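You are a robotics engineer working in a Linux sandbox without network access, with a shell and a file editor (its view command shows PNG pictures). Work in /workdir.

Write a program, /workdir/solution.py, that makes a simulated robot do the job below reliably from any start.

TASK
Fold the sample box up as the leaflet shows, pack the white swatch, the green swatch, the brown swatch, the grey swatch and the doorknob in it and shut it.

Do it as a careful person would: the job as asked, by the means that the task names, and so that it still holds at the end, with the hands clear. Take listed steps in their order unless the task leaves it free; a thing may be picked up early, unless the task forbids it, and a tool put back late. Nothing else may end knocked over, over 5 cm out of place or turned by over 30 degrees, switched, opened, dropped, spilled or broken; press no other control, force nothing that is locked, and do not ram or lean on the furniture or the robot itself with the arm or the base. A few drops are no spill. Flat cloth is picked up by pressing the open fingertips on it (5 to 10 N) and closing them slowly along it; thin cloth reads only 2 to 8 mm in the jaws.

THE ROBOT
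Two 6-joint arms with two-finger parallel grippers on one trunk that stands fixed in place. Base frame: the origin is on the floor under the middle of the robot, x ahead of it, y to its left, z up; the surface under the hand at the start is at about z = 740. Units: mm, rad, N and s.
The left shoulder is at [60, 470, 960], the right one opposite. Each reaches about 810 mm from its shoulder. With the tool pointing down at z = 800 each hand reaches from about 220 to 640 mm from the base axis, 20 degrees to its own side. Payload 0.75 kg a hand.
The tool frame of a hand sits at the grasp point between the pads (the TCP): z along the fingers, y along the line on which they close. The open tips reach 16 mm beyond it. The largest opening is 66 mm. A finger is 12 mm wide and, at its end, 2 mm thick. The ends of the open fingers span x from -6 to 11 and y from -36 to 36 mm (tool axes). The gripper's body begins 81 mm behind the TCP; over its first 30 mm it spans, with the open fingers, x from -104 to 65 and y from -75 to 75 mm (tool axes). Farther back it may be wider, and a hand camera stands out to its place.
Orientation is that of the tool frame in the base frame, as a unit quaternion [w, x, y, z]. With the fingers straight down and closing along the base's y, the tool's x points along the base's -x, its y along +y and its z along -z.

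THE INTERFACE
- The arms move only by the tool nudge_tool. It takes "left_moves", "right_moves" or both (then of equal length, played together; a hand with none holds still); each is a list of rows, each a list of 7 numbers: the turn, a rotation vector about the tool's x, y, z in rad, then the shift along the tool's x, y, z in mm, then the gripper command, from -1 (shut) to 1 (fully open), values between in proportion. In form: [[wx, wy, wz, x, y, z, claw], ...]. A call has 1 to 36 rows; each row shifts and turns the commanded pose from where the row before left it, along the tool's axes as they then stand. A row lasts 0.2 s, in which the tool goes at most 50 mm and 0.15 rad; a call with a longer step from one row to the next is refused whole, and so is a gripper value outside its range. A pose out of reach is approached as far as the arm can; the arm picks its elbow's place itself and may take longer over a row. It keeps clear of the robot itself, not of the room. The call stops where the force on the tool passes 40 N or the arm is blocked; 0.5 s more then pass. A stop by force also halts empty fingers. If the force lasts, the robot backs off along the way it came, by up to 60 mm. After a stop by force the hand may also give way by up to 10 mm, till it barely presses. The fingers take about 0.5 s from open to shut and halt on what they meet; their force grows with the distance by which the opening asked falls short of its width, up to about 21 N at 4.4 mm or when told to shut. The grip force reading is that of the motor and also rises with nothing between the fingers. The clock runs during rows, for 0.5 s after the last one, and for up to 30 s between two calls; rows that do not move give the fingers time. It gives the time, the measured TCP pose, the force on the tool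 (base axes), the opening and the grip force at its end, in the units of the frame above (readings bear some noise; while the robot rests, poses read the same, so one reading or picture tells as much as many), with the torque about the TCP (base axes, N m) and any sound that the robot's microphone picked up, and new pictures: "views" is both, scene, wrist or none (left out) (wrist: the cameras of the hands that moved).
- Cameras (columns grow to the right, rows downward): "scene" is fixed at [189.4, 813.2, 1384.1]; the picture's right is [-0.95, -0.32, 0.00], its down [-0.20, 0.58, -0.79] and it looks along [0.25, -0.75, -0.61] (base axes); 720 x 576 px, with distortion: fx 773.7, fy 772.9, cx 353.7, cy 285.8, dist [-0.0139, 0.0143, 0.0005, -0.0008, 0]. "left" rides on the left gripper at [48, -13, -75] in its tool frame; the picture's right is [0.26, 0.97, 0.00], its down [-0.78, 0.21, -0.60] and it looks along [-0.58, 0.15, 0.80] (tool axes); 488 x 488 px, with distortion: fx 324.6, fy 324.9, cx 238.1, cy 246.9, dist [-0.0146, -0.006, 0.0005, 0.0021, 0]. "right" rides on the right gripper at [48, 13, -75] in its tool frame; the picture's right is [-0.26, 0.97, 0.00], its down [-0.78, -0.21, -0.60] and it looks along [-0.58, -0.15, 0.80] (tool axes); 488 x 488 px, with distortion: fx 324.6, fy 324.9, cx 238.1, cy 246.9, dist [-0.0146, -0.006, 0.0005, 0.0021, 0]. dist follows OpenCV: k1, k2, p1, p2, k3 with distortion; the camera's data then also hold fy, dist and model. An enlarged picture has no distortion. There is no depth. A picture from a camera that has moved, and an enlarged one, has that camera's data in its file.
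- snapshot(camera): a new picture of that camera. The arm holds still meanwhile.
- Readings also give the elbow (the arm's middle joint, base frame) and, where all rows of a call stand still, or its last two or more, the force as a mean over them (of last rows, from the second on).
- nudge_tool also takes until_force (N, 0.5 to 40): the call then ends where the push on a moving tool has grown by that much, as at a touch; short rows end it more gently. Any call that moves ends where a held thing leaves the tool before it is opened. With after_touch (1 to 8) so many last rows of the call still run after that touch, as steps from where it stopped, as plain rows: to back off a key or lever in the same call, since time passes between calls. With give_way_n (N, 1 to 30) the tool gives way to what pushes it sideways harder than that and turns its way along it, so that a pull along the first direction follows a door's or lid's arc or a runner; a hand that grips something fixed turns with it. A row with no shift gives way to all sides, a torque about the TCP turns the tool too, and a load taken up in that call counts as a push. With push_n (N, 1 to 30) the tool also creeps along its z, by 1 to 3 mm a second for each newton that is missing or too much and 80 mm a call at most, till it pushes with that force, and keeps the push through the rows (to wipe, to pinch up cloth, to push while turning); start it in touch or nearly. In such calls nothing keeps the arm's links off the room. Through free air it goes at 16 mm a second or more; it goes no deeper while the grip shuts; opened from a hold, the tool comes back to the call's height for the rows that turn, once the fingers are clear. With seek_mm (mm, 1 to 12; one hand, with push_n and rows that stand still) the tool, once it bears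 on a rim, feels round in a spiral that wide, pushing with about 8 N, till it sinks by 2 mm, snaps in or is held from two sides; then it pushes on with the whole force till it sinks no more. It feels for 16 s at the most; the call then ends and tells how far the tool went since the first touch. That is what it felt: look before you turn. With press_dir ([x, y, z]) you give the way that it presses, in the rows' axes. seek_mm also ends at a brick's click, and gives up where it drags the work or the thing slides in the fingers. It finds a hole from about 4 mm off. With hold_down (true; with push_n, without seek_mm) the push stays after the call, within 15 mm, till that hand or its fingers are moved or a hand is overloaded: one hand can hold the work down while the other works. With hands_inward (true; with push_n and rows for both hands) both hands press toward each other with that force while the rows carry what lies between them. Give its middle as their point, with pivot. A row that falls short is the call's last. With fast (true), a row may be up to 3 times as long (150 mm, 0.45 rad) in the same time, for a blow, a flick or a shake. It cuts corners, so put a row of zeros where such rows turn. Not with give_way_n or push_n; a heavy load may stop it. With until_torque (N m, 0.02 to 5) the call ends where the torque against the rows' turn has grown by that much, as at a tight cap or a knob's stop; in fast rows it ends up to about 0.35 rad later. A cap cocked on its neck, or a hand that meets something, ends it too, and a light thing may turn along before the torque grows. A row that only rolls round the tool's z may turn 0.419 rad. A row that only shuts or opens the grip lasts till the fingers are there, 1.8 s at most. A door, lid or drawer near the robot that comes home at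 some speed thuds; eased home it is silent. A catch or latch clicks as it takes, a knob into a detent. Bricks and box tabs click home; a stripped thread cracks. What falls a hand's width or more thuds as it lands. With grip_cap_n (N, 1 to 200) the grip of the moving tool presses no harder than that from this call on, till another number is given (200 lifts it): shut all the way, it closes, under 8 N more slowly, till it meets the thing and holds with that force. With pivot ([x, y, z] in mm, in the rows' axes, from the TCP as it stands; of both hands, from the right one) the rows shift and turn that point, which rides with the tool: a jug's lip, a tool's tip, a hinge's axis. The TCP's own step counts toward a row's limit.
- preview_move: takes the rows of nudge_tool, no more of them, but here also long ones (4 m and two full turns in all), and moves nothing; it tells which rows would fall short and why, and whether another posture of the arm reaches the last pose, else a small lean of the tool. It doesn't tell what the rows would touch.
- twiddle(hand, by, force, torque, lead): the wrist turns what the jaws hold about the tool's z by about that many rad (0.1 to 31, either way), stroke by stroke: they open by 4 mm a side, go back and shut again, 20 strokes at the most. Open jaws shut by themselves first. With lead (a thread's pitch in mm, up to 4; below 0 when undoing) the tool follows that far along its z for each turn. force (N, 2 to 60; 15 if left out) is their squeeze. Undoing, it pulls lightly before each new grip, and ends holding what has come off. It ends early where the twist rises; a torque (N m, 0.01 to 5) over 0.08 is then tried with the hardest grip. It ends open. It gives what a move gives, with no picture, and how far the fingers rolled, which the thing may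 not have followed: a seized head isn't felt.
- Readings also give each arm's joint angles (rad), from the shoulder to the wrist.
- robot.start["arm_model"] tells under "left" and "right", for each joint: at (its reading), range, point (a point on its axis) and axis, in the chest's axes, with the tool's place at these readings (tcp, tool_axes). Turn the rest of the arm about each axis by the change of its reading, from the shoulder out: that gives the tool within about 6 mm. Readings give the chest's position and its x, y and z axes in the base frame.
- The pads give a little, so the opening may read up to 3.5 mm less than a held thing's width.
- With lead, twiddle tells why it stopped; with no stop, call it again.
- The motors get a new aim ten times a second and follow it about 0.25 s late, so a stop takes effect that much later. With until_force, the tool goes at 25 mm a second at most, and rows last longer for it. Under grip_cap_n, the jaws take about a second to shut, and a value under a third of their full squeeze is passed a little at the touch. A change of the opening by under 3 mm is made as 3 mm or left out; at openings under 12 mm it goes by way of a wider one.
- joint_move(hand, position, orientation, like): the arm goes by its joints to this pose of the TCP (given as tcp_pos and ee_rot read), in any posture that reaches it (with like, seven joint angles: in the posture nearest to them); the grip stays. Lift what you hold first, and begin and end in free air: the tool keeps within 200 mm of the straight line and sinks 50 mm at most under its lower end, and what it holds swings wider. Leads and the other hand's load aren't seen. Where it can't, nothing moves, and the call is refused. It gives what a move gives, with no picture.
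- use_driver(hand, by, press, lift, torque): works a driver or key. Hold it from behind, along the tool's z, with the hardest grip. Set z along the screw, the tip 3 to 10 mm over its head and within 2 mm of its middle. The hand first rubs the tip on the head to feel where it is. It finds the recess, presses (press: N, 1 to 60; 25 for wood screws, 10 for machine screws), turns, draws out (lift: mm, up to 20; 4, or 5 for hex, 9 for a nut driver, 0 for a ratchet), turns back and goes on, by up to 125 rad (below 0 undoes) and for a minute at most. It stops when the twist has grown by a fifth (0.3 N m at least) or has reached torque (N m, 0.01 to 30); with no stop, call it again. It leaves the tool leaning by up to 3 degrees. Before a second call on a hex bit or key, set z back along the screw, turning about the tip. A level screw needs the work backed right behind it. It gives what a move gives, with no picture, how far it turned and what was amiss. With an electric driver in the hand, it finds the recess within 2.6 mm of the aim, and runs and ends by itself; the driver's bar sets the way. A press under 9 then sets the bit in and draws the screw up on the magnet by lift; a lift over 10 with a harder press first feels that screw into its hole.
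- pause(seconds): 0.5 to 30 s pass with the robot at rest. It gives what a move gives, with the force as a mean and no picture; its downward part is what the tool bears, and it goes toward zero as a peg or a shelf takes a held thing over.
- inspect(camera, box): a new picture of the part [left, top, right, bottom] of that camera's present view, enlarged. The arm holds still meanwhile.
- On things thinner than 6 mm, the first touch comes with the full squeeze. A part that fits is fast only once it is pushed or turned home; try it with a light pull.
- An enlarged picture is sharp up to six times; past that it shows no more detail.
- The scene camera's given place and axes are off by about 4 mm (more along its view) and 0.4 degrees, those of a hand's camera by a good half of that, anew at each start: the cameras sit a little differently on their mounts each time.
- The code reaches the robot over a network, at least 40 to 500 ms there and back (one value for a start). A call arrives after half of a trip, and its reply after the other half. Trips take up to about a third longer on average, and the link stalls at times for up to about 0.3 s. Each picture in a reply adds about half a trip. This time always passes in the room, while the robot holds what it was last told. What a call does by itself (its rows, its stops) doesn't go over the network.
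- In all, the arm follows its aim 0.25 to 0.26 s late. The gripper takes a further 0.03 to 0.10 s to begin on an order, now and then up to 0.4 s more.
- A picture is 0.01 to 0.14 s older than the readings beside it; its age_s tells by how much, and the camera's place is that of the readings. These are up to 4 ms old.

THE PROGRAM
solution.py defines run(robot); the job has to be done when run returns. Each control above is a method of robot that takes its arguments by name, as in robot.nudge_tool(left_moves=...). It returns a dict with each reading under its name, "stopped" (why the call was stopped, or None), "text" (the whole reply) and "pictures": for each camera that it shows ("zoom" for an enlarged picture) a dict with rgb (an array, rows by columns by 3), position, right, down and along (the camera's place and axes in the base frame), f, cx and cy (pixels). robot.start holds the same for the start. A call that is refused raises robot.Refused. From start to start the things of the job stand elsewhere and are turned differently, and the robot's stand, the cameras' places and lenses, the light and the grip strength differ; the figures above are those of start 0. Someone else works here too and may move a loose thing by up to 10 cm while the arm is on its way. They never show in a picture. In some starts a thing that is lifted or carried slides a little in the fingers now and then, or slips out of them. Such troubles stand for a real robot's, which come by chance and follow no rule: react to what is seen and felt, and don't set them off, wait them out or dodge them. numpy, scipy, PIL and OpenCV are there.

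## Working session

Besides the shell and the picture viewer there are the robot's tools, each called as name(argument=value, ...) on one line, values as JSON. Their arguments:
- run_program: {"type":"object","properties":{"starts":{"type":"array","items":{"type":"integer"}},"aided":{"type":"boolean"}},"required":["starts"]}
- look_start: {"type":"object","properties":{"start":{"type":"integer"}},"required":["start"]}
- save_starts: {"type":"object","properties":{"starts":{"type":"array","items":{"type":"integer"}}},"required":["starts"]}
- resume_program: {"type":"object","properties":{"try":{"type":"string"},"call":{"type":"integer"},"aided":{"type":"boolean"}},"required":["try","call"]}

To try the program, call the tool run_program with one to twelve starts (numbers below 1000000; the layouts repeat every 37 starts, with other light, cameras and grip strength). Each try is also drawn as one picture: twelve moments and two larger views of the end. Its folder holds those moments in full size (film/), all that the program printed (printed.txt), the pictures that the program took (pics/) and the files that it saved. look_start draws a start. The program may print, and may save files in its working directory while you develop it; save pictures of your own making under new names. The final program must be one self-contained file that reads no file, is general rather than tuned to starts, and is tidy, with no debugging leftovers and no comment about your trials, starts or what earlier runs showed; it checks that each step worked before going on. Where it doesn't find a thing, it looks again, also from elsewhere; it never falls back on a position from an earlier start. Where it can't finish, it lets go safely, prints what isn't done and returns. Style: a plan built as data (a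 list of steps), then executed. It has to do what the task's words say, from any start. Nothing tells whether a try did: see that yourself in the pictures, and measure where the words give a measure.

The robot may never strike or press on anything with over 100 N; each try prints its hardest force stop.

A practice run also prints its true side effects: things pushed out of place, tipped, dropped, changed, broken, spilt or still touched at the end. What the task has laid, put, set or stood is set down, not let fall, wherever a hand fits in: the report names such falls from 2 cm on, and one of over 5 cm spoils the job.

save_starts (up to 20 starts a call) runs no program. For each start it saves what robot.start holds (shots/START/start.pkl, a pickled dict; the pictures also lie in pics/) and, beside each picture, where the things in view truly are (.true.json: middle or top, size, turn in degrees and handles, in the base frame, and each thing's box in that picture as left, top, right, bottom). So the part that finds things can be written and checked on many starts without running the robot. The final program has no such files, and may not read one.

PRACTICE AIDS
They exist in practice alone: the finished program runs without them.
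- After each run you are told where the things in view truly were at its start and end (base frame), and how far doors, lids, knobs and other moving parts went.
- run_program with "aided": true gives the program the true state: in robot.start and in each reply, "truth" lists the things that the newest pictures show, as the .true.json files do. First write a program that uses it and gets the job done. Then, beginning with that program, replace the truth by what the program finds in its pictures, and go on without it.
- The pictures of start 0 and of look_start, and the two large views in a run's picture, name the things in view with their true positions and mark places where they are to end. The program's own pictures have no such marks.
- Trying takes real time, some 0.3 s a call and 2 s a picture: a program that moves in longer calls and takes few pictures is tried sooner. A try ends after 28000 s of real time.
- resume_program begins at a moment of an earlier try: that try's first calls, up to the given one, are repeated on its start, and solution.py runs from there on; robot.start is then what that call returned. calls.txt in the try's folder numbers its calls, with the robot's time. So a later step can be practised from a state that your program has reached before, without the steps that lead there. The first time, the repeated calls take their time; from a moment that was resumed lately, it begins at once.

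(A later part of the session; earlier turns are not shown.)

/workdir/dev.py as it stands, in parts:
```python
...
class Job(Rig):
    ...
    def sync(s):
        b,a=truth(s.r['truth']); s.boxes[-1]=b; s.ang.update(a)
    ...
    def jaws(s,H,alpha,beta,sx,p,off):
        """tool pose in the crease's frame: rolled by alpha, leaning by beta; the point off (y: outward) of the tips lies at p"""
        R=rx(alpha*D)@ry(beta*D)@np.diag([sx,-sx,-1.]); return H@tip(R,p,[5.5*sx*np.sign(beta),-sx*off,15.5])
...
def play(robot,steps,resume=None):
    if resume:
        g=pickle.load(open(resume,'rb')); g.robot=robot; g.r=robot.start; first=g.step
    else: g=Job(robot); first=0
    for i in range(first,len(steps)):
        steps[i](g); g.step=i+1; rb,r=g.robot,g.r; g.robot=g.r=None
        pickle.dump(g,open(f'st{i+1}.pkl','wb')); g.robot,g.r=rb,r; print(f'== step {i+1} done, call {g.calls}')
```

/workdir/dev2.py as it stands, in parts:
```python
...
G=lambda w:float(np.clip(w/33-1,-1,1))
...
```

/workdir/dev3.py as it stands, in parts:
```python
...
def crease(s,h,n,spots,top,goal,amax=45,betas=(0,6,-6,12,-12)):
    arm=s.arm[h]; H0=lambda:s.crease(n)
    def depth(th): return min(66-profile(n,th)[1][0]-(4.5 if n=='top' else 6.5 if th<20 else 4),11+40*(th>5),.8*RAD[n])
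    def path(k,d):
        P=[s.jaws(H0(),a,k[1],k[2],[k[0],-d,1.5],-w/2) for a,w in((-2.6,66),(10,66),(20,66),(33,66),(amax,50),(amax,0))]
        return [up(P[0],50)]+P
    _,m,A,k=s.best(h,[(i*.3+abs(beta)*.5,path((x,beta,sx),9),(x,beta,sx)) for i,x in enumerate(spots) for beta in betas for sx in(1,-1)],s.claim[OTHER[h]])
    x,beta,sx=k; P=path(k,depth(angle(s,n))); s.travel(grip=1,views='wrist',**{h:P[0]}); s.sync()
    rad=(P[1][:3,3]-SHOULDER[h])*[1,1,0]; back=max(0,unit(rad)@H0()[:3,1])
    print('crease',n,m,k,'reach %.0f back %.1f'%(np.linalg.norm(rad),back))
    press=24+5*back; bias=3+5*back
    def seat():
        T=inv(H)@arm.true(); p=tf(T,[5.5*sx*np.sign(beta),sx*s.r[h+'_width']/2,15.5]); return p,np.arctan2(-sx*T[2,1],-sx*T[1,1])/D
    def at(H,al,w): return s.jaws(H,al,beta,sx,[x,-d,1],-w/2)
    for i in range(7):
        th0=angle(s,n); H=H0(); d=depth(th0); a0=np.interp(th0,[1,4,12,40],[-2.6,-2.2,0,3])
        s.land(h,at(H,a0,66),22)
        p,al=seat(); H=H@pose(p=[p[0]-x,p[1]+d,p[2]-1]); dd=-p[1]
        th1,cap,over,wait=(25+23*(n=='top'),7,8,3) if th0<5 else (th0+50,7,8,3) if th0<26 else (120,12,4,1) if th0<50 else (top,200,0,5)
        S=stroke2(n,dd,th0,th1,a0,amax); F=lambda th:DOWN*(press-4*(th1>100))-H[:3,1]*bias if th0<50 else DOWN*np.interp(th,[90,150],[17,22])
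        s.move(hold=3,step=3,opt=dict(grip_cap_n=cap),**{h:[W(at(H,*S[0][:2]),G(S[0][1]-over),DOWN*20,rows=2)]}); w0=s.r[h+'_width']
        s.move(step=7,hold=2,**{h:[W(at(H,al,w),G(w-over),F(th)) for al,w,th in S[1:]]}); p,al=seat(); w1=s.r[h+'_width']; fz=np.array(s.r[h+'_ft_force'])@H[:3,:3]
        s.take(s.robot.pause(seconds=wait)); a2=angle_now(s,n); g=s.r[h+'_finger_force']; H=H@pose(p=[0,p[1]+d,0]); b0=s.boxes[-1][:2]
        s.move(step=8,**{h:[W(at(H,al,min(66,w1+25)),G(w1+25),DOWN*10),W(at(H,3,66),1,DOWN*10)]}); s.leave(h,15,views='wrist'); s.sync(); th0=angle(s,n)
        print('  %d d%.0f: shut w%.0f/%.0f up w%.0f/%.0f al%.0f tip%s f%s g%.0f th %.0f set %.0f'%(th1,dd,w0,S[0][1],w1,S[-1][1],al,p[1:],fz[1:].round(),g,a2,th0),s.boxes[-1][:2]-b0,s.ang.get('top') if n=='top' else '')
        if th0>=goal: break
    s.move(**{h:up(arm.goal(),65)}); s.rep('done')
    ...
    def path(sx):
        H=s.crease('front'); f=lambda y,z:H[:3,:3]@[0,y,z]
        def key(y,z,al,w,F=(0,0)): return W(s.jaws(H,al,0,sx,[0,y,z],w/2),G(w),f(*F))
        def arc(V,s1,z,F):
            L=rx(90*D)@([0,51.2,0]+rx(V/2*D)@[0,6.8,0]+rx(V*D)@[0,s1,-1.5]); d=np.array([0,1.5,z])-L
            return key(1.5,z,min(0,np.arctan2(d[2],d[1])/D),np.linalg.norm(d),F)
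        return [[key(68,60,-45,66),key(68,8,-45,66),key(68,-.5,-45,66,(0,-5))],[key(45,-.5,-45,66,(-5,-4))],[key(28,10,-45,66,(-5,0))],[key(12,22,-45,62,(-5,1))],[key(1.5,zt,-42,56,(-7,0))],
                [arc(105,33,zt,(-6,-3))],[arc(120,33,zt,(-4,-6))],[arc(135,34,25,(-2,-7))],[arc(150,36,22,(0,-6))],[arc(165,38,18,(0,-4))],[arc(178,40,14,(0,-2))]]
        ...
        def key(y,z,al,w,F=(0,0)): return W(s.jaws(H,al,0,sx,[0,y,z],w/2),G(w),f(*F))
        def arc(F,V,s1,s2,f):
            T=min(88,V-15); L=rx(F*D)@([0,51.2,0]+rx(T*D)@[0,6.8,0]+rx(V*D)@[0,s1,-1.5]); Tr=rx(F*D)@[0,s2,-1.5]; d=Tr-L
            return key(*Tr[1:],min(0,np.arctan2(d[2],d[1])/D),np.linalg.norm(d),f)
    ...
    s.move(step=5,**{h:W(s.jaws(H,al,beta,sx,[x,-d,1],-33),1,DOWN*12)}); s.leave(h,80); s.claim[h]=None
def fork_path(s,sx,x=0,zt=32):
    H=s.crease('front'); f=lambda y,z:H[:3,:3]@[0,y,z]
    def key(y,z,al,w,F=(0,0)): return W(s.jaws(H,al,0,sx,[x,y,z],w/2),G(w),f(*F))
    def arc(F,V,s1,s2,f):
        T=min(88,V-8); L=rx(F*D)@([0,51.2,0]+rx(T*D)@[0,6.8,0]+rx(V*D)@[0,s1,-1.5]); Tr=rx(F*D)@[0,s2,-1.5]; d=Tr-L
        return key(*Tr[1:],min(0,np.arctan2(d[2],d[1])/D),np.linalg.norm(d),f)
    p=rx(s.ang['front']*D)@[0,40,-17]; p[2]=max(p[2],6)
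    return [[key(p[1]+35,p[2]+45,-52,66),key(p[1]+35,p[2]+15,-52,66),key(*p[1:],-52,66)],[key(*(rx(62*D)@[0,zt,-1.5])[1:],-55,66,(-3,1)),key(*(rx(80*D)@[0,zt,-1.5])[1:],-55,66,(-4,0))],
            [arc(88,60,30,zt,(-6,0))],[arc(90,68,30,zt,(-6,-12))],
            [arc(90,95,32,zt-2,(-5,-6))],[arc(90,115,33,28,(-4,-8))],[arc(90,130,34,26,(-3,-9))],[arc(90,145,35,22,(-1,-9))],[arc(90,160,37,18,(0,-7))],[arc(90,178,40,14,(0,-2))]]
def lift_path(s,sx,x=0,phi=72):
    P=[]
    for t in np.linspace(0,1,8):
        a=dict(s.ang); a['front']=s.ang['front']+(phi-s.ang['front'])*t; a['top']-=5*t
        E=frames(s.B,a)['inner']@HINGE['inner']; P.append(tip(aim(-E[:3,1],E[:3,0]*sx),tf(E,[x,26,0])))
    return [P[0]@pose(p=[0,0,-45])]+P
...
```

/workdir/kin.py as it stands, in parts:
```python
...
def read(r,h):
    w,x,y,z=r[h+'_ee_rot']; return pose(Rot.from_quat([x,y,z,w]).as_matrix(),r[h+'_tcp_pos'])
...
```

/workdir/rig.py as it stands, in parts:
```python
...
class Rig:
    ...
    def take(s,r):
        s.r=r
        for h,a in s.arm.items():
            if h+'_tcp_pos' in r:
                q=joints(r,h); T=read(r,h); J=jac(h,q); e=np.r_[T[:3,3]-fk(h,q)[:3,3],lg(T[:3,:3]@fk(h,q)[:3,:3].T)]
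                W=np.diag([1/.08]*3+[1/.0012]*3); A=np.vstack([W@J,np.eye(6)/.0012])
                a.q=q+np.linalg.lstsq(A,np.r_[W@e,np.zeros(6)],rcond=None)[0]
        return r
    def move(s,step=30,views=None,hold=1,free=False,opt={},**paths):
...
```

resume_program(try="038_start0", call=189, aided=true)

```text
start 0: the program ran to its end; ended at 586 s after 37 calls; force stops 0; side effects: sample box right side is still touched; picture: runs/039_start0/film.png
truly, at the start (base frame, mm): sample box middle [403.0, 48.0, 741.0], turned 162.0 degrees; white swatch middle [587.0, 275.0, 749.0], turned 50.0 degrees; sample box inside top [402.0, 47.0, 743.0], turned 162.0 degrees; green swatch middle [374.0, 354.0, 749.0], turned -99.0 degrees; brown swatch middle [550.0, 411.0, 749.0], turned 48.0 degrees; grey swatch middle [320.0, -428.0, 749.0], turned -66.0 degrees; doorknob middle [465.0, -490.0, 751.0], turned -36.0 degrees; sample box back wall middle [367.0, -63.0, 741.0], turned to -0.0 degrees (shut 90.0, open 0.0); sample box right front ear middle [313.0, 200.0, 741.0], turned to -0.0 degrees (shut 90.0, open 0.0); sample box lid middle [333.0, -170.0, 741.0], turned to 0.0 degrees (shut 90.0, open 0.0); sample box right side middle [277.0, 89.0, 741.0], turned to 0.0 degrees (shut 90.0, open 0.0); sample box right back ear middle [241.0, -23.0, 741.0], turned to 0.0 degrees (shut 90.0, open 0.0); sample box right lid wing middle [216.0, -136.0, 741.0], turned to 0.0 degrees (shut 90.0, open 0.0); sample box front wall middle [439.0, 160.0, 741.0], turned to -0.0 degrees (shut 90.0, open 0.0); sample box wall top middle [447.0, 187.0, 741.0], turned to -0.0 degrees (shut 90.0, open 0.0); sample box inner wall middle [456.0, 214.0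, 741.0], turned to -0.0 degrees (shut 90.0, open 0.0)
truly, at the end (base frame, mm): sample box middle [396.0, 42.0, 742.0], turned 179.0 degrees; white swatch middle [587.0, 275.0, 749.0], turned 50.0 degrees; sample box inside top [396.0, 41.0, 743.0], turned 179.0 degrees; green swatch middle [374.0, 354.0, 749.0], turned -99.0 degrees; brown swatch middle [550.0, 411.0, 749.0], turned 48.0 degrees; grey swatch middle [320.0, -428.0, 749.0], turned -66.0 degrees; doorknob middle [465.0, -490.0, 751.0], turned -36.0 degrees; sample box right side middle [287.0, 44.0, 767.0], turned to 83.8 degrees (shut 90.0, open 0.0); sample box right back ear middle [313.0, -52.0, 770.0], turned to 74.9 degrees (shut 90.0, open 0.0); sample box inner wall middle [398.0, 176.0, 804.0], turned to -0.9 degrees (shut 90.0, open 0.0); sample box wall top middle [398.0, 175.0, 776.0], turned to 50.5 degrees (shut 90.0, open 0.0); sample box front wall middle [397.0, 154.0, 757.0], turned to 37.2 degrees (shut 90.0, open 0.0); sample box left front ear middle [483.0, 137.0, 774.0], turned to 75.3 degrees (shut 90.0, open 0.0); sample box back wall middle [395.0, -75.0, 741.0], turned to -0.0 degrees (shut 90.0, open 0.0); sample box right front ear middle [316.0, 138.0, 770.0], turned to 78.0 degrees (shut 90.0, open 0.0); sample box left side middle [509.0, 41.0, 766.0], turned to 74.3 degrees (shut 90.0, open 0.0)
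truly, parts that move: sample box back wall turns from 90 (shut) to 0 (open) degrees: -0 at the start, -0.2 to 1.5 on the way, -0 at the end; sample box right front ear turns from 90 (shut) to 0 (open) degrees: -0 at the start, -0 to 90.8 on the way, 78 at the end; sample box lid turns from 90 (shut) to 0 (open) degrees: 0 at the start, 0 to 0.1 on the way, -0 at the end; sample box right side turns from 90 (shut) to 0 (open) degrees: 0 at the start, 0 to 90.5 on the way, 83.8 at the end; sample box right back ear turns from 90 (shut) to 0 (open) degrees: 0 at the start, 0 to 75.1 on the way, 74.9 at the end; sample box right lid wing turns from 90 (shut) to 0 (open) degrees: 0 at the start, 0 to 0.2 on the way, 0.2 at the end; sample box front wall turns from 90 (shut) to 0 (open) degrees: -0 at the start, -0 to 72.7 on the way, 37.2 at the end; sample box wall top turns from 90 (shut) to 0 (open) degrees: -0 at the start, -0 to 111.1 on the way, 50.5 at the end
 y0 t0 I=-0 fS=87 T=62 fBE=74 F=1 nFE=75 fFE=75 nBE=75
 turned [-32.  91.  71.] w2 f[-10  14   0] box[399, 73, 742] y1 t0 I=1 fS=86 T=63 fBE=74 F=64 nFE=81 fFE=86 nS=74
 set box[399, 73, 741] y0 t0 fS=86 fBE=74 I=1 T=57 fFE=81 nFE=76 F=35 nBE=75
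== step 10 done, call 202
fork (27, 25, 57, 99) -1
 fork [ -0. 114.  37.] [  3. 113.  38.] w66 f[-5  3  4] box[399, 73, 741] y0 t0 I=1 T=57 F=34 fS=86 fBE=74 nFE=76 nS=74 nBE=75
 fork [-0. 80. 60.] [ 3. 85. 58.] w66 f[-4  9 -4] box[399, 73, 741] y0 t0 I=1 T=55 fS=86 F=73 fBE=74 nFE=84 nS=74 nBE=75
 fork [ 0. 79. 54.] [ 4. 85. 55.] w62 f[-6 14  8] box[402, 65, 741] y2 t0 I=1 T=67 fS=86 F=62 fBE=74 nFE=80 nS=74 nBE=75
 fork [ 0. 76. 51.] [ 4. 88. 43.] w56 f[-4 11  1] box[403, 63, 741] y2 t0 I=6 T=91 F=47 fS=87 fBE=74 nFE=79 nS=74 nBE=75
 braced w43 [ 99. -36.  12.] w44 f[ 5  0 16] box[404, 63, 741] y2 t0 I=6 T=91 F=47 fS=90 fBE=74 nFE=79 nS=74 nBE=75
== step 11 done, call 208
 alone [-7. 72. 44.] w55 f[-3  2  0] box[391, 45, 744] y1 t1 I=6 T=96 F=40 fS=79 nFE=78 fBE=74 nS=74 B=1 nBE=75
brace near side (20, 30, 39, 21) (-35, -20, 1, 6)
 braced w37 [-92. -28.   9.] w39 f[-7 -8 21] box[389, 43, 743] y1 t1 I=6 T=93 F=43 nS=89 nBE=75 nFE=86 B=1 fS=79 fBE=74
 both [ 2. 99. 44.] w56 f[ 0 -1 -2] box[389, 43, 743] y1 t1 I=6 T=93 F=43 nS=89 nBE=75 nFE=86 B=1 fS=79 fBE=74
== step 12 done, call 216
 fork [ 10. 102.  42.] [ 1. 92. 38.] w55 f[-8  2  3] box[388, 45, 741] y2 t0 I=7 T=100 F=54 nS=89 nBE=75 fFE=99 nFE=87 fS=82
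 fork [ 10. 102.  35.] [ 1. 91. 33.] w54 f[-7  2  6] box[388, 45, 741] y1 t0 I=11 T=100 F=56 nS=90 nBE=75 nFE=90 fS=87
 fork [ 10. 104.  30.] [ 1. 93. 29.] w53 f[-7  4  6] box[388, 45, 741] y1 t0 I=12 T=100 F=56 nS=90 nBE=75 nFE=91 fS=87
STOP stopped in row 3 (left hand): the held thing left the tool; the commanded pose is now the 
 fork [ 10. 107.  24.] [  9. 109.  24.] w30 f[ 6 -4 -6] box[389, 44, 742] y1 t0 T=61 F=51 nS=89 nBE=75 fFE=78 nFE=86 fS=78
 fork [ 10. 111.  20.] [ 13. 113.  23.] w22 f[-7  8  3] box[390, 43, 742] y0 t0 T=61 F=49 nS=89 nBE=75 fFE=76 nFE=86 fS=77
 fork [ 10. 116.  16.] [ 15. 112.  25.] w12 f[ 6 -8  0] box[391, 42, 741] y0 t0 T=53 F=55 I=-1 nS=88 nBE=75 nFE=87 fS=76
 squeezed [ 16. 107.  32.] w6 f[-4  1 -3] box[392, 45, 742] y0 t0 T=33 F=69 I=-2 nS=87 nBE=75 fFE=82 nFE=87 fS=74
 held box[392, 45, 742] y0 t1 T=33 F=69 I=-2 nS=87 nBE=75 fFE=83 nFE=87 B=0 fS=74
== step 13 done, call 225
 set box[396, 42, 742] y-1 t0 nS=84 nBE=75 I=-1 T=50 F=37 fFE=75 nFE=78 fS=74
== step 14 done, call 226
```

```bash
cd /workdir && python3 - <<'E'
s=open('dev3.py').read()
a=s.index("    return [[key(p[1]+35"); b=s.index("def lift_path")
s=s[:a]+'''    return [[key(p[1]+35,p[2]+45,-52,66),key(p[1]+35,p[2]+15,-52,66),key(*p[1:],-52,66)],[key(*(rx(62*D)@[0,zt,-1.5])[1:],-55,66,(-3,1)),key(*(rx(80*D)@[0,zt,-1.5])[1:],-58,66,(-6,0)),key(1,zt,-58,66,(-8,0))],
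            [arc(90,60,28,zt,(-8,0))],[arc(90,68,30,zt-2,(-7,-12))],
            [arc(90,95,32,zt-4,(-6,-6))],[arc(90,115,33,30,(-5,-8))],[arc(90,130,34,26,(-4,-9))],[arc(90,145,35,22,(-2,-9))],[arc(90,160,37,18,(0,-7))],[arc(90,178,40,14,(0,-2))]]
'''+s[b:]
s=s.replace("def fork_path(s,sx,x=0,zt=32)","def fork_path(s,sx,x=0,zt=38)")
open('dev3.py','w').write(s)
E
cat > solution.py <<'E'
import sys; sys.path.insert(0,'/workdir')
from dev3 import *
def run(robot):
    play(robot,[0]*10+[front2,front3,front4,front5],'/workdir/runs/039_start0/st10.pkl')
E
```

```text
(no output)
```

resume_program(try="039_start0", call=202, aided=true)

```text
start 0: the program ran to its end; ended at 588 s after 25 calls; force stops 0; side effects: sample box right side is still touched; picture: runs/040_start0/film.png
truly, at the start (base frame, mm): sample box middle [403.0, 48.0, 741.0], turned 162.0 degrees; white swatch middle [587.0, 275.0, 749.0], turned 50.0 degrees; sample box inside top [402.0, 47.0, 743.0], turned 162.0 degrees; green swatch middle [374.0, 354.0, 749.0], turned -99.0 degrees; brown swatch middle [550.0, 411.0, 749.0], turned 48.0 degrees; grey swatch middle [320.0, -428.0, 749.0], turned -66.0 degrees; doorknob middle [465.0, -490.0, 751.0], turned -36.0 degrees; sample box back wall middle [367.0, -63.0, 741.0], turned to -0.0 degrees (shut 90.0, open 0.0); sample box right front ear middle [313.0, 200.0, 741.0], turned to -0.0 degrees (shut 90.0, open 0.0); sample box lid middle [333.0, -170.0, 741.0], turned to 0.0 degrees (shut 90.0, open 0.0); sample box right side middle [277.0, 89.0, 741.0], turned to 0.0 degrees (shut 90.0, open 0.0); sample box right back ear middle [241.0, -23.0, 741.0], turned to 0.0 degrees (shut 90.0, open 0.0); sample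 box right lid wing middle [216.0, -136.0, 741.0], turned to 0.0 degrees (shut 90.0, open 0.0); sample box front wall middle [439.0, 160.0, 741.0], turned to -0.0 degrees (shut 90.0, open 0.0); sample box wall top middle [447.0, 187.0, 741.0], turned to -0.0 degrees (shut 90.0, open 0.0); sample box inner wall middle [456.0, 214.0, 741.0], turned to -0.0 degrees (shut 90.0, open 0.0)
truly, at the end (base frame, mm): sample box middle [400.0, 78.0, 742.0], turned -179.0 degrees; white swatch middle [587.0, 275.0, 749.0], turned 50.0 degrees; sample box inside top [400.0, 77.0, 743.0], turned -179.0 degrees; green swatch middle [374.0, 354.0, 749.0], turned -99.0 degrees; brown swatch middle [550.0, 411.0, 749.0], turned 48.0 degrees; grey swatch middle [320.0, -428.0, 749.0], turned -66.0 degrees; doorknob middle [465.0, -490.0, 751.0], turned -36.0 degrees; sample box right back ear middle [320.0, -18.0, 769.0], turned to 75.0 degrees (shut 90.0, open 0.0); sample box right side middle [292.0, 77.0, 767.0], turned to 86.1 degrees (shut 90.0, open 0.0); sample box inner wall middle [399.0, 179.0, 801.0], turned to 36.1 degrees (shut 90.0, open 0.0); sample box wall top middle [399.0, 201.0, 784.0], turned to 61.1 degrees (shut 90.0, open 0.0); sample box front wall middle [399.0, 186.0, 761.0], turned to 50.2 degrees (shut 90.0, open 0.0); sample box back wall middle [401.0, -39.0, 742.0], turned to -0.1 degrees (shut 90.0, open 0.0); sample box left front ear middle [482.0, 173.0, 772.0], turned to 78.3 degrees (shut 90.0, open 0.0); sample box right front ear middle [320.0, 169.0, 769.0], turned to 84.0 degrees (shut 90.0, open 0.0); sample box left side middle [511.0, 79.0, 767.0], turned to 79.0 degrees (shut 90.0, open 0.0)
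truly, parts that move: sample box back wall turns from 90 (shut) to 0 (open) degrees: -0 at the start, -0.1 to 1.2 on the way, -0.1 at the end; sample box right front ear turns from 90 (shut) to 0 (open) degrees: -0 at the start, -0 to 109.6 on the way, 84 at the end; sample box lid turns from 90 (shut) to 0 (open) degrees: 0 at the start, 0 to 0 on the way, -0 at the end; sample box right side turns from 90 (shut) to 0 (open) degrees: 0 at the start, 0 to 90.1 on the way, 86.1 at the end; sample box right back ear turns from 90 (shut) to 0 (open) degrees: 0 at the start, 0 to 75.1 on the way, 75 at the end; sample box right lid wing turns from 90 (shut) to 0 (open) degrees: 0 at the start, 0 to 0.1 on the way, 0.1 at the end; sample box front wall turns from 90 (shut) to 0 (open) degrees: -0 at the start, -0 to 90.6 on the way, 50.2 at the end; sample box wall top turns from 90 (shut) to 0 (open) degrees: -0 at the start, -0 to 98 on the way, 61.1 at the end
fork (29, 25, 57, 99) -1
 fork [ -0. 114.  37.] [  2. 113.  38.] w66 f[-6  3  4] box[399, 73, 741] y0 t0 I=1 T=57 F=34 fS=86 fBE=74 nFE=76 nS=74 nBE=75
 fork [ 0. 75. 67.] [-0. 75. 67.] w66 f[-6  9  2] box[399, 72, 741] y1 t0 T=54 I=1 fS=86 F=91 fBE=74 nFE=106 nS=74 nBE=75
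 fork [-0. 78. 56.] [ 1. 75. 59.] w46 f[-1  7 -3] box[397, 69, 741] y2 t0 T=54 I=1 fS=86 F=91 nFE=106 nS=74 nBE=75
 fork [-0. 76. 53.] [-3. 75. 48.] w45 f[-3  5  5] box[397, 69, 741] y2 t0 T=68 I=2 F=89 fS=86 fBE=74 nFE=109 nS=79 nBE=75
 braced w43 [ 93. -31.  12.] w44 f[ 4  1 17] box[397, 69, 741] y2 t0 T=69 I=3 F=89 fS=89 fBE=74 nFE=110 nS=79 nBE=75
== step 11 done, call 208
 alone [-5. 72. 47.] w45 f[-3  4  4] box[395, 64, 742] y3 t0 T=74 I=3 F=85 fS=86 nFE=105 fBE=74 nS=80 nBE=75
brace near side (20, 30, 39, 21) (-35, -20, 1, 6)
 braced w37 [-91. -30.   8.] w38 f[-6 -8 20] box[395, 62, 741] y3 t0 T=75 I=3 F=84 nS=89 nBE=75 nFE=89 fS=85 fBE=74
 both [ 2. 81. 47.] w45 f[-1  2  3] box[395, 62, 741] y3 t0 T=75 I=3 F=84 nS=89 nBE=75 nFE=89 fS=85 fBE=74
== step 12 done, call 216
 fork [ 8. 83. 44.] [ 3. 76. 43.] w45 f[-6  7  4] box[395, 62, 741] y3 t0 T=87 I=5 F=89 nS=89 nBE=75 fS=88
 fork [ 8. 83. 36.] [ 3. 75. 36.] w39 f[-4  4  7] box[395, 62, 741] y3 t0 T=97 I=12 F=89 nS=90 nBE=75 fS=91
 fork [ 8. 85. 30.] [ 3. 76. 31.] w36 f[-6  5  8] box[395, 62, 741] y3 t0 T=98 I=26 F=89 nS=90 nBE=75 fS=91
STOP stopped in row 3 (left hand): the held thing left the tool; the commanded pose is now the 
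 fork [ 8. 88. 24.] [ 4. 80. 24.] w31 f[ 6 -9  0] box[395, 62, 741] y3 t0 T=98 I=45 F=89 nS=90 nBE=75 fS=91
STOP stopped in row 2 (left hand): the held thing left the tool; the commanded pose is now the 
 fork [ 8. 92. 20.] [10. 90. 23.] w21 f[ 3 -3  6] box[398, 70, 741] y1 t0 T=98 I=58 F=89 nS=90 nBE=75 fS=91
 fork [ 8. 97. 16.] [10. 91. 24.] w18 f[ 3 -6 -5] box[398, 70, 742] y1 t0 T=96 I=64 F=89 nS=90 nBE=75 fS=91
 squeezed [11. 91. 26.] w18 f[-1  0 -5] box[399, 70, 743] y1 t1 T=96 I=64 F=89 nS=90 nBE=75 B=1 fS=91
 held box[399, 70, 743] y1 t1 T=95 I=65 F=89 nS=90 nBE=75 B=1 fS=91
== step 13 done, call 226
 set box[400, 78, 742] y1 t0 nBE=75 nS=86 I=36 T=61 F=50 fFE=78 nFE=84 fS=79
== step 14 done, call 227
```

```bash
cd /workdir
cat > solution.py <<'E'
import sys; sys.path.insert(0,'/workdir')
from dev3 import *
def low(s,h='left'):
    s.sync(); a=s.arm[h]; H=s.crease('front'); a.P[:3,:3]+=np.eye(3)*25
    def go(n,y,z,w,g,F,al=0,**k):
        s.move(step=4,hold=3,**k,**{h:W(s.jaws(H,al,0,-1,[8,y,z],w/2),g,H[:3,:3]@[0,*F])}); s.rep('%s g%.0f'%(n,s.r[h+'_finger_force']),h)
        if s.r['stopped']: print(s.r['text'][:700])
    go('loose',1.5,18,22,G(22),(-3,0)); go('down',1.5,0,24,G(24),(-3,-6),views='both'); go('squeeze',1.5,0,18,-1,(-2,-4),views='both'); s.take(s.robot.pause(seconds=3)); s.rep('wait',h)
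    go('in',1.5,0,12,-1,(0,-2),views='both'); go('out',1.5,0,10,-1,(8,0),views='both'); go('up',1.5,4,10,-1,(8,8),views='both'); go('dn',1.5,0,10,-1,(0,-10),views='both')
def run(robot):
    play(robot,[0]*13+[low,front5],'/workdir/runs/040_start0/st13.pkl')
E
```

```text
(no output)
```

resume_program(try="040_start0", call=226, aided=true)

```text
start 0: the program ran to its end; ended at 605 s after 9 calls; force stops 0; side effects: none; picture: runs/041_start0/film.png
truly, at the start (base frame, mm): sample box middle [403.0, 48.0, 741.0], turned 162.0 degrees; white swatch middle [587.0, 275.0, 749.0], turned 50.0 degrees; sample box inside top [402.0, 47.0, 743.0], turned 162.0 degrees; green swatch middle [374.0, 354.0, 749.0], turned -99.0 degrees; brown swatch middle [550.0, 411.0, 749.0], turned 48.0 degrees; grey swatch middle [320.0, -428.0, 749.0], turned -66.0 degrees; doorknob middle [465.0, -490.0, 751.0], turned -36.0 degrees; sample box back wall middle [367.0, -63.0, 741.0], turned to -0.0 degrees (shut 90.0, open 0.0); sample box right front ear middle [313.0, 200.0, 741.0], turned to -0.0 degrees (shut 90.0, open 0.0); sample box lid middle [333.0, -170.0, 741.0], turned to 0.0 degrees (shut 90.0, open 0.0); sample box right side middle [277.0, 89.0, 741.0], turned to 0.0 degrees (shut 90.0, open 0.0); sample box right back ear middle [241.0, -23.0, 741.0], turned to 0.0 degrees (shut 90.0, open 0.0); sample box right lid wing middle [216.0, -136.0, 741.0], turned to 0.0 degrees (shut 90.0, open 0.0); sample box front wall middle [439.0, 160.0, 741.0], turned to -0.0 degrees (shut 90.0, open 0.0); sample box wall top middle [447.0, 187.0, 741.0], turned to -0.0 degrees (shut 90.0, open 0.0); sample box inner wall middle [456.0, 214.0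, 741.0], turned to -0.0 degrees (shut 90.0, open 0.0)
truly, at the end (base frame, mm): sample box middle [408.0, 78.0, 742.0], turned -178.0 degrees; white swatch middle [587.0, 275.0, 749.0], turned 50.0 degrees; sample box inside top [408.0, 76.0, 743.0], turned -178.0 degrees; green swatch middle [374.0, 354.0, 749.0], turned -99.0 degrees; brown swatch middle [550.0, 411.0, 749.0], turned 48.0 degrees; grey swatch middle [320.0, -428.0, 749.0], turned -66.0 degrees; doorknob middle [465.0, -490.0, 751.0], turned -36.0 degrees; sample box right back ear middle [327.0, -20.0, 772.0], turned to 74.9 degrees (shut 90.0, open 0.0); sample box right side middle [297.0, 75.0, 767.0], turned to 79.3 degrees (shut 90.0, open 0.0); sample box inner wall middle [405.0, 178.0, 799.0], turned to 39.2 degrees (shut 90.0, open 0.0); sample box wall top middle [405.0, 201.0, 784.0], turned to 61.2 degrees (shut 90.0, open 0.0); sample box front wall middle [405.0, 186.0, 761.0], turned to 50.3 degrees (shut 90.0, open 0.0); sample box back wall middle [411.0, -39.0, 742.0], turned to -0.1 degrees (shut 90.0, open 0.0); sample box right front ear middle [323.0, 170.0, 772.0], turned to 78.6 degrees (shut 90.0, open 0.0); sample box left front ear middle [489.0, 174.0, 772.0], turned to 78.4 degrees (shut 90.0, open 0.0); sample box left side middle [519.0, 81.0, 767.0], turned to 79.0 degrees (shut 90.0, open 0.0)
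truly, parts that move: sample box back wall turns from 90 (shut) to 0 (open) degrees: -0 at the start, -0.1 to 1.4 on the way, -0.1 at the end; sample box right front ear turns from 90 (shut) to 0 (open) degrees: -0 at the start, -0 to 109.6 on the way, 78.6 at the end; sample box lid turns from 90 (shut) to 0 (open) degrees: 0 at the start, 0 to 0 on the way, -0 at the end; sample box right side turns from 90 (shut) to 0 (open) degrees: 0 at the start, 0 to 90.1 on the way, 79.3 at the end; sample box right back ear turns from 90 (shut) to 0 (open) degrees: 0 at the start, 0 to 75.1 on the way, 74.9 at the end; sample box right lid wing turns from 90 (shut) to 0 (open) degrees: 0 at the start, 0 to 0.1 on the way, 0.1 at the end; sample box front wall turns from 90 (shut) to 0 (open) degrees: -0 at the start, -0 to 90.6 on the way, 50.3 at the end; sample box wall top turns from 90 (shut) to 0 (open) degrees: -0 at the start, -0 to 98 on the way, 61.2 at the end
loose g2 [11. 71. 32.] w22 f[-6  8  2] box[404, 57, 741] y0 t0 T=89 I=56 F=88 nS=89 nBE=75 nFE=90 fS=89 fBE=74
down g4 [11. 71. 13.] w23 f[ 1 -1  9] box[405, 59, 741] y0 t0 I=63 F=89 T=96 nS=90 nBE=75 fS=90 fBE=74
squeeze g18 [11. 73. 13.] w22 f[ 7 -8 -3] box[404, 61, 742] y0 t0 I=66 F=89 T=95 nS=90 nBE=75 fS=90 fBE=74
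wait [11. 74. 13.] w22 f[ 5 -6 -4] box[404, 61, 742] y0 t0 I=67 F=89 T=94 nS=90 nBE=75 fS=90 fBE=74
in g18 [12. 80. 13.] w21 f[ 8 -9 -3] box[406, 67, 742] y0 t0 I=68 F=89 T=93 nS=90 nBE=75 fS=90 fBE=74
out g18 [15. 89. 13.] w21 f[ 5 -8  2] box[409, 76, 741] y0 t0 I=68 F=89 T=93 nBE=75 nS=90 fS=90 fBE=74
up g18 [18. 94. 18.] w21 f[ 0 -1 -6] box[412, 81, 744] y1 t1 I=69 F=89 T=92 nBE=75 nS=90 B=1 fS=90 fBE=74
dn g17 [18. 91. 14.] w21 f[ 0  4 16] box[413, 79, 741] y1 t0 I=69 F=89 T=92 nBE=75 nS=90 fS=90 fBE=74
== step 14 done, call 234
 set box[408, 78, 742] y2 t0 nBE=75 nS=79 I=39 T=61 F=50 nFE=79 fFE=78 fS=79
== step 15 done, call 235
```

```bash
cd /workdir; ls; wc -l *.py
```

```text
__pycache__
boxm.py
cal1.pkl
cal1.py
cal2.pkl
cal2.py
cal3.py
cal4.py
cal5.py
dev.py
dev2.py
dev3.py
fr.py
fr2.py
fr3.py
fr4.py
fr5.py
fv.py
geo.py
kin.py
lay.py
mont.py
pics
plat.py
rect.py
rig.py
rig0.py
runs
shots
solution.py
start0
t1.py
top.py
vis.py
   51 boxm.py
   19 cal1.py
   21 cal2.py
   21 cal3.py
   12 cal4.py
   17 cal5.py
  153 dev.py
  161 dev2.py
  140 dev3.py
   20 fr.py
   18 fr2.py
    8 fr3.py
   23 fr4.py
   39 fr5.py
   17 fv.py
   19 geo.py
   51 kin.py
    8 lay.py
   14 mont.py
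    8 plat.py
    9 rect.py
  144 rig.py
   18 rig0.py
   11 solution.py
   10 t1.py
   15 top.py
   43 vis.py
 1070 total
```

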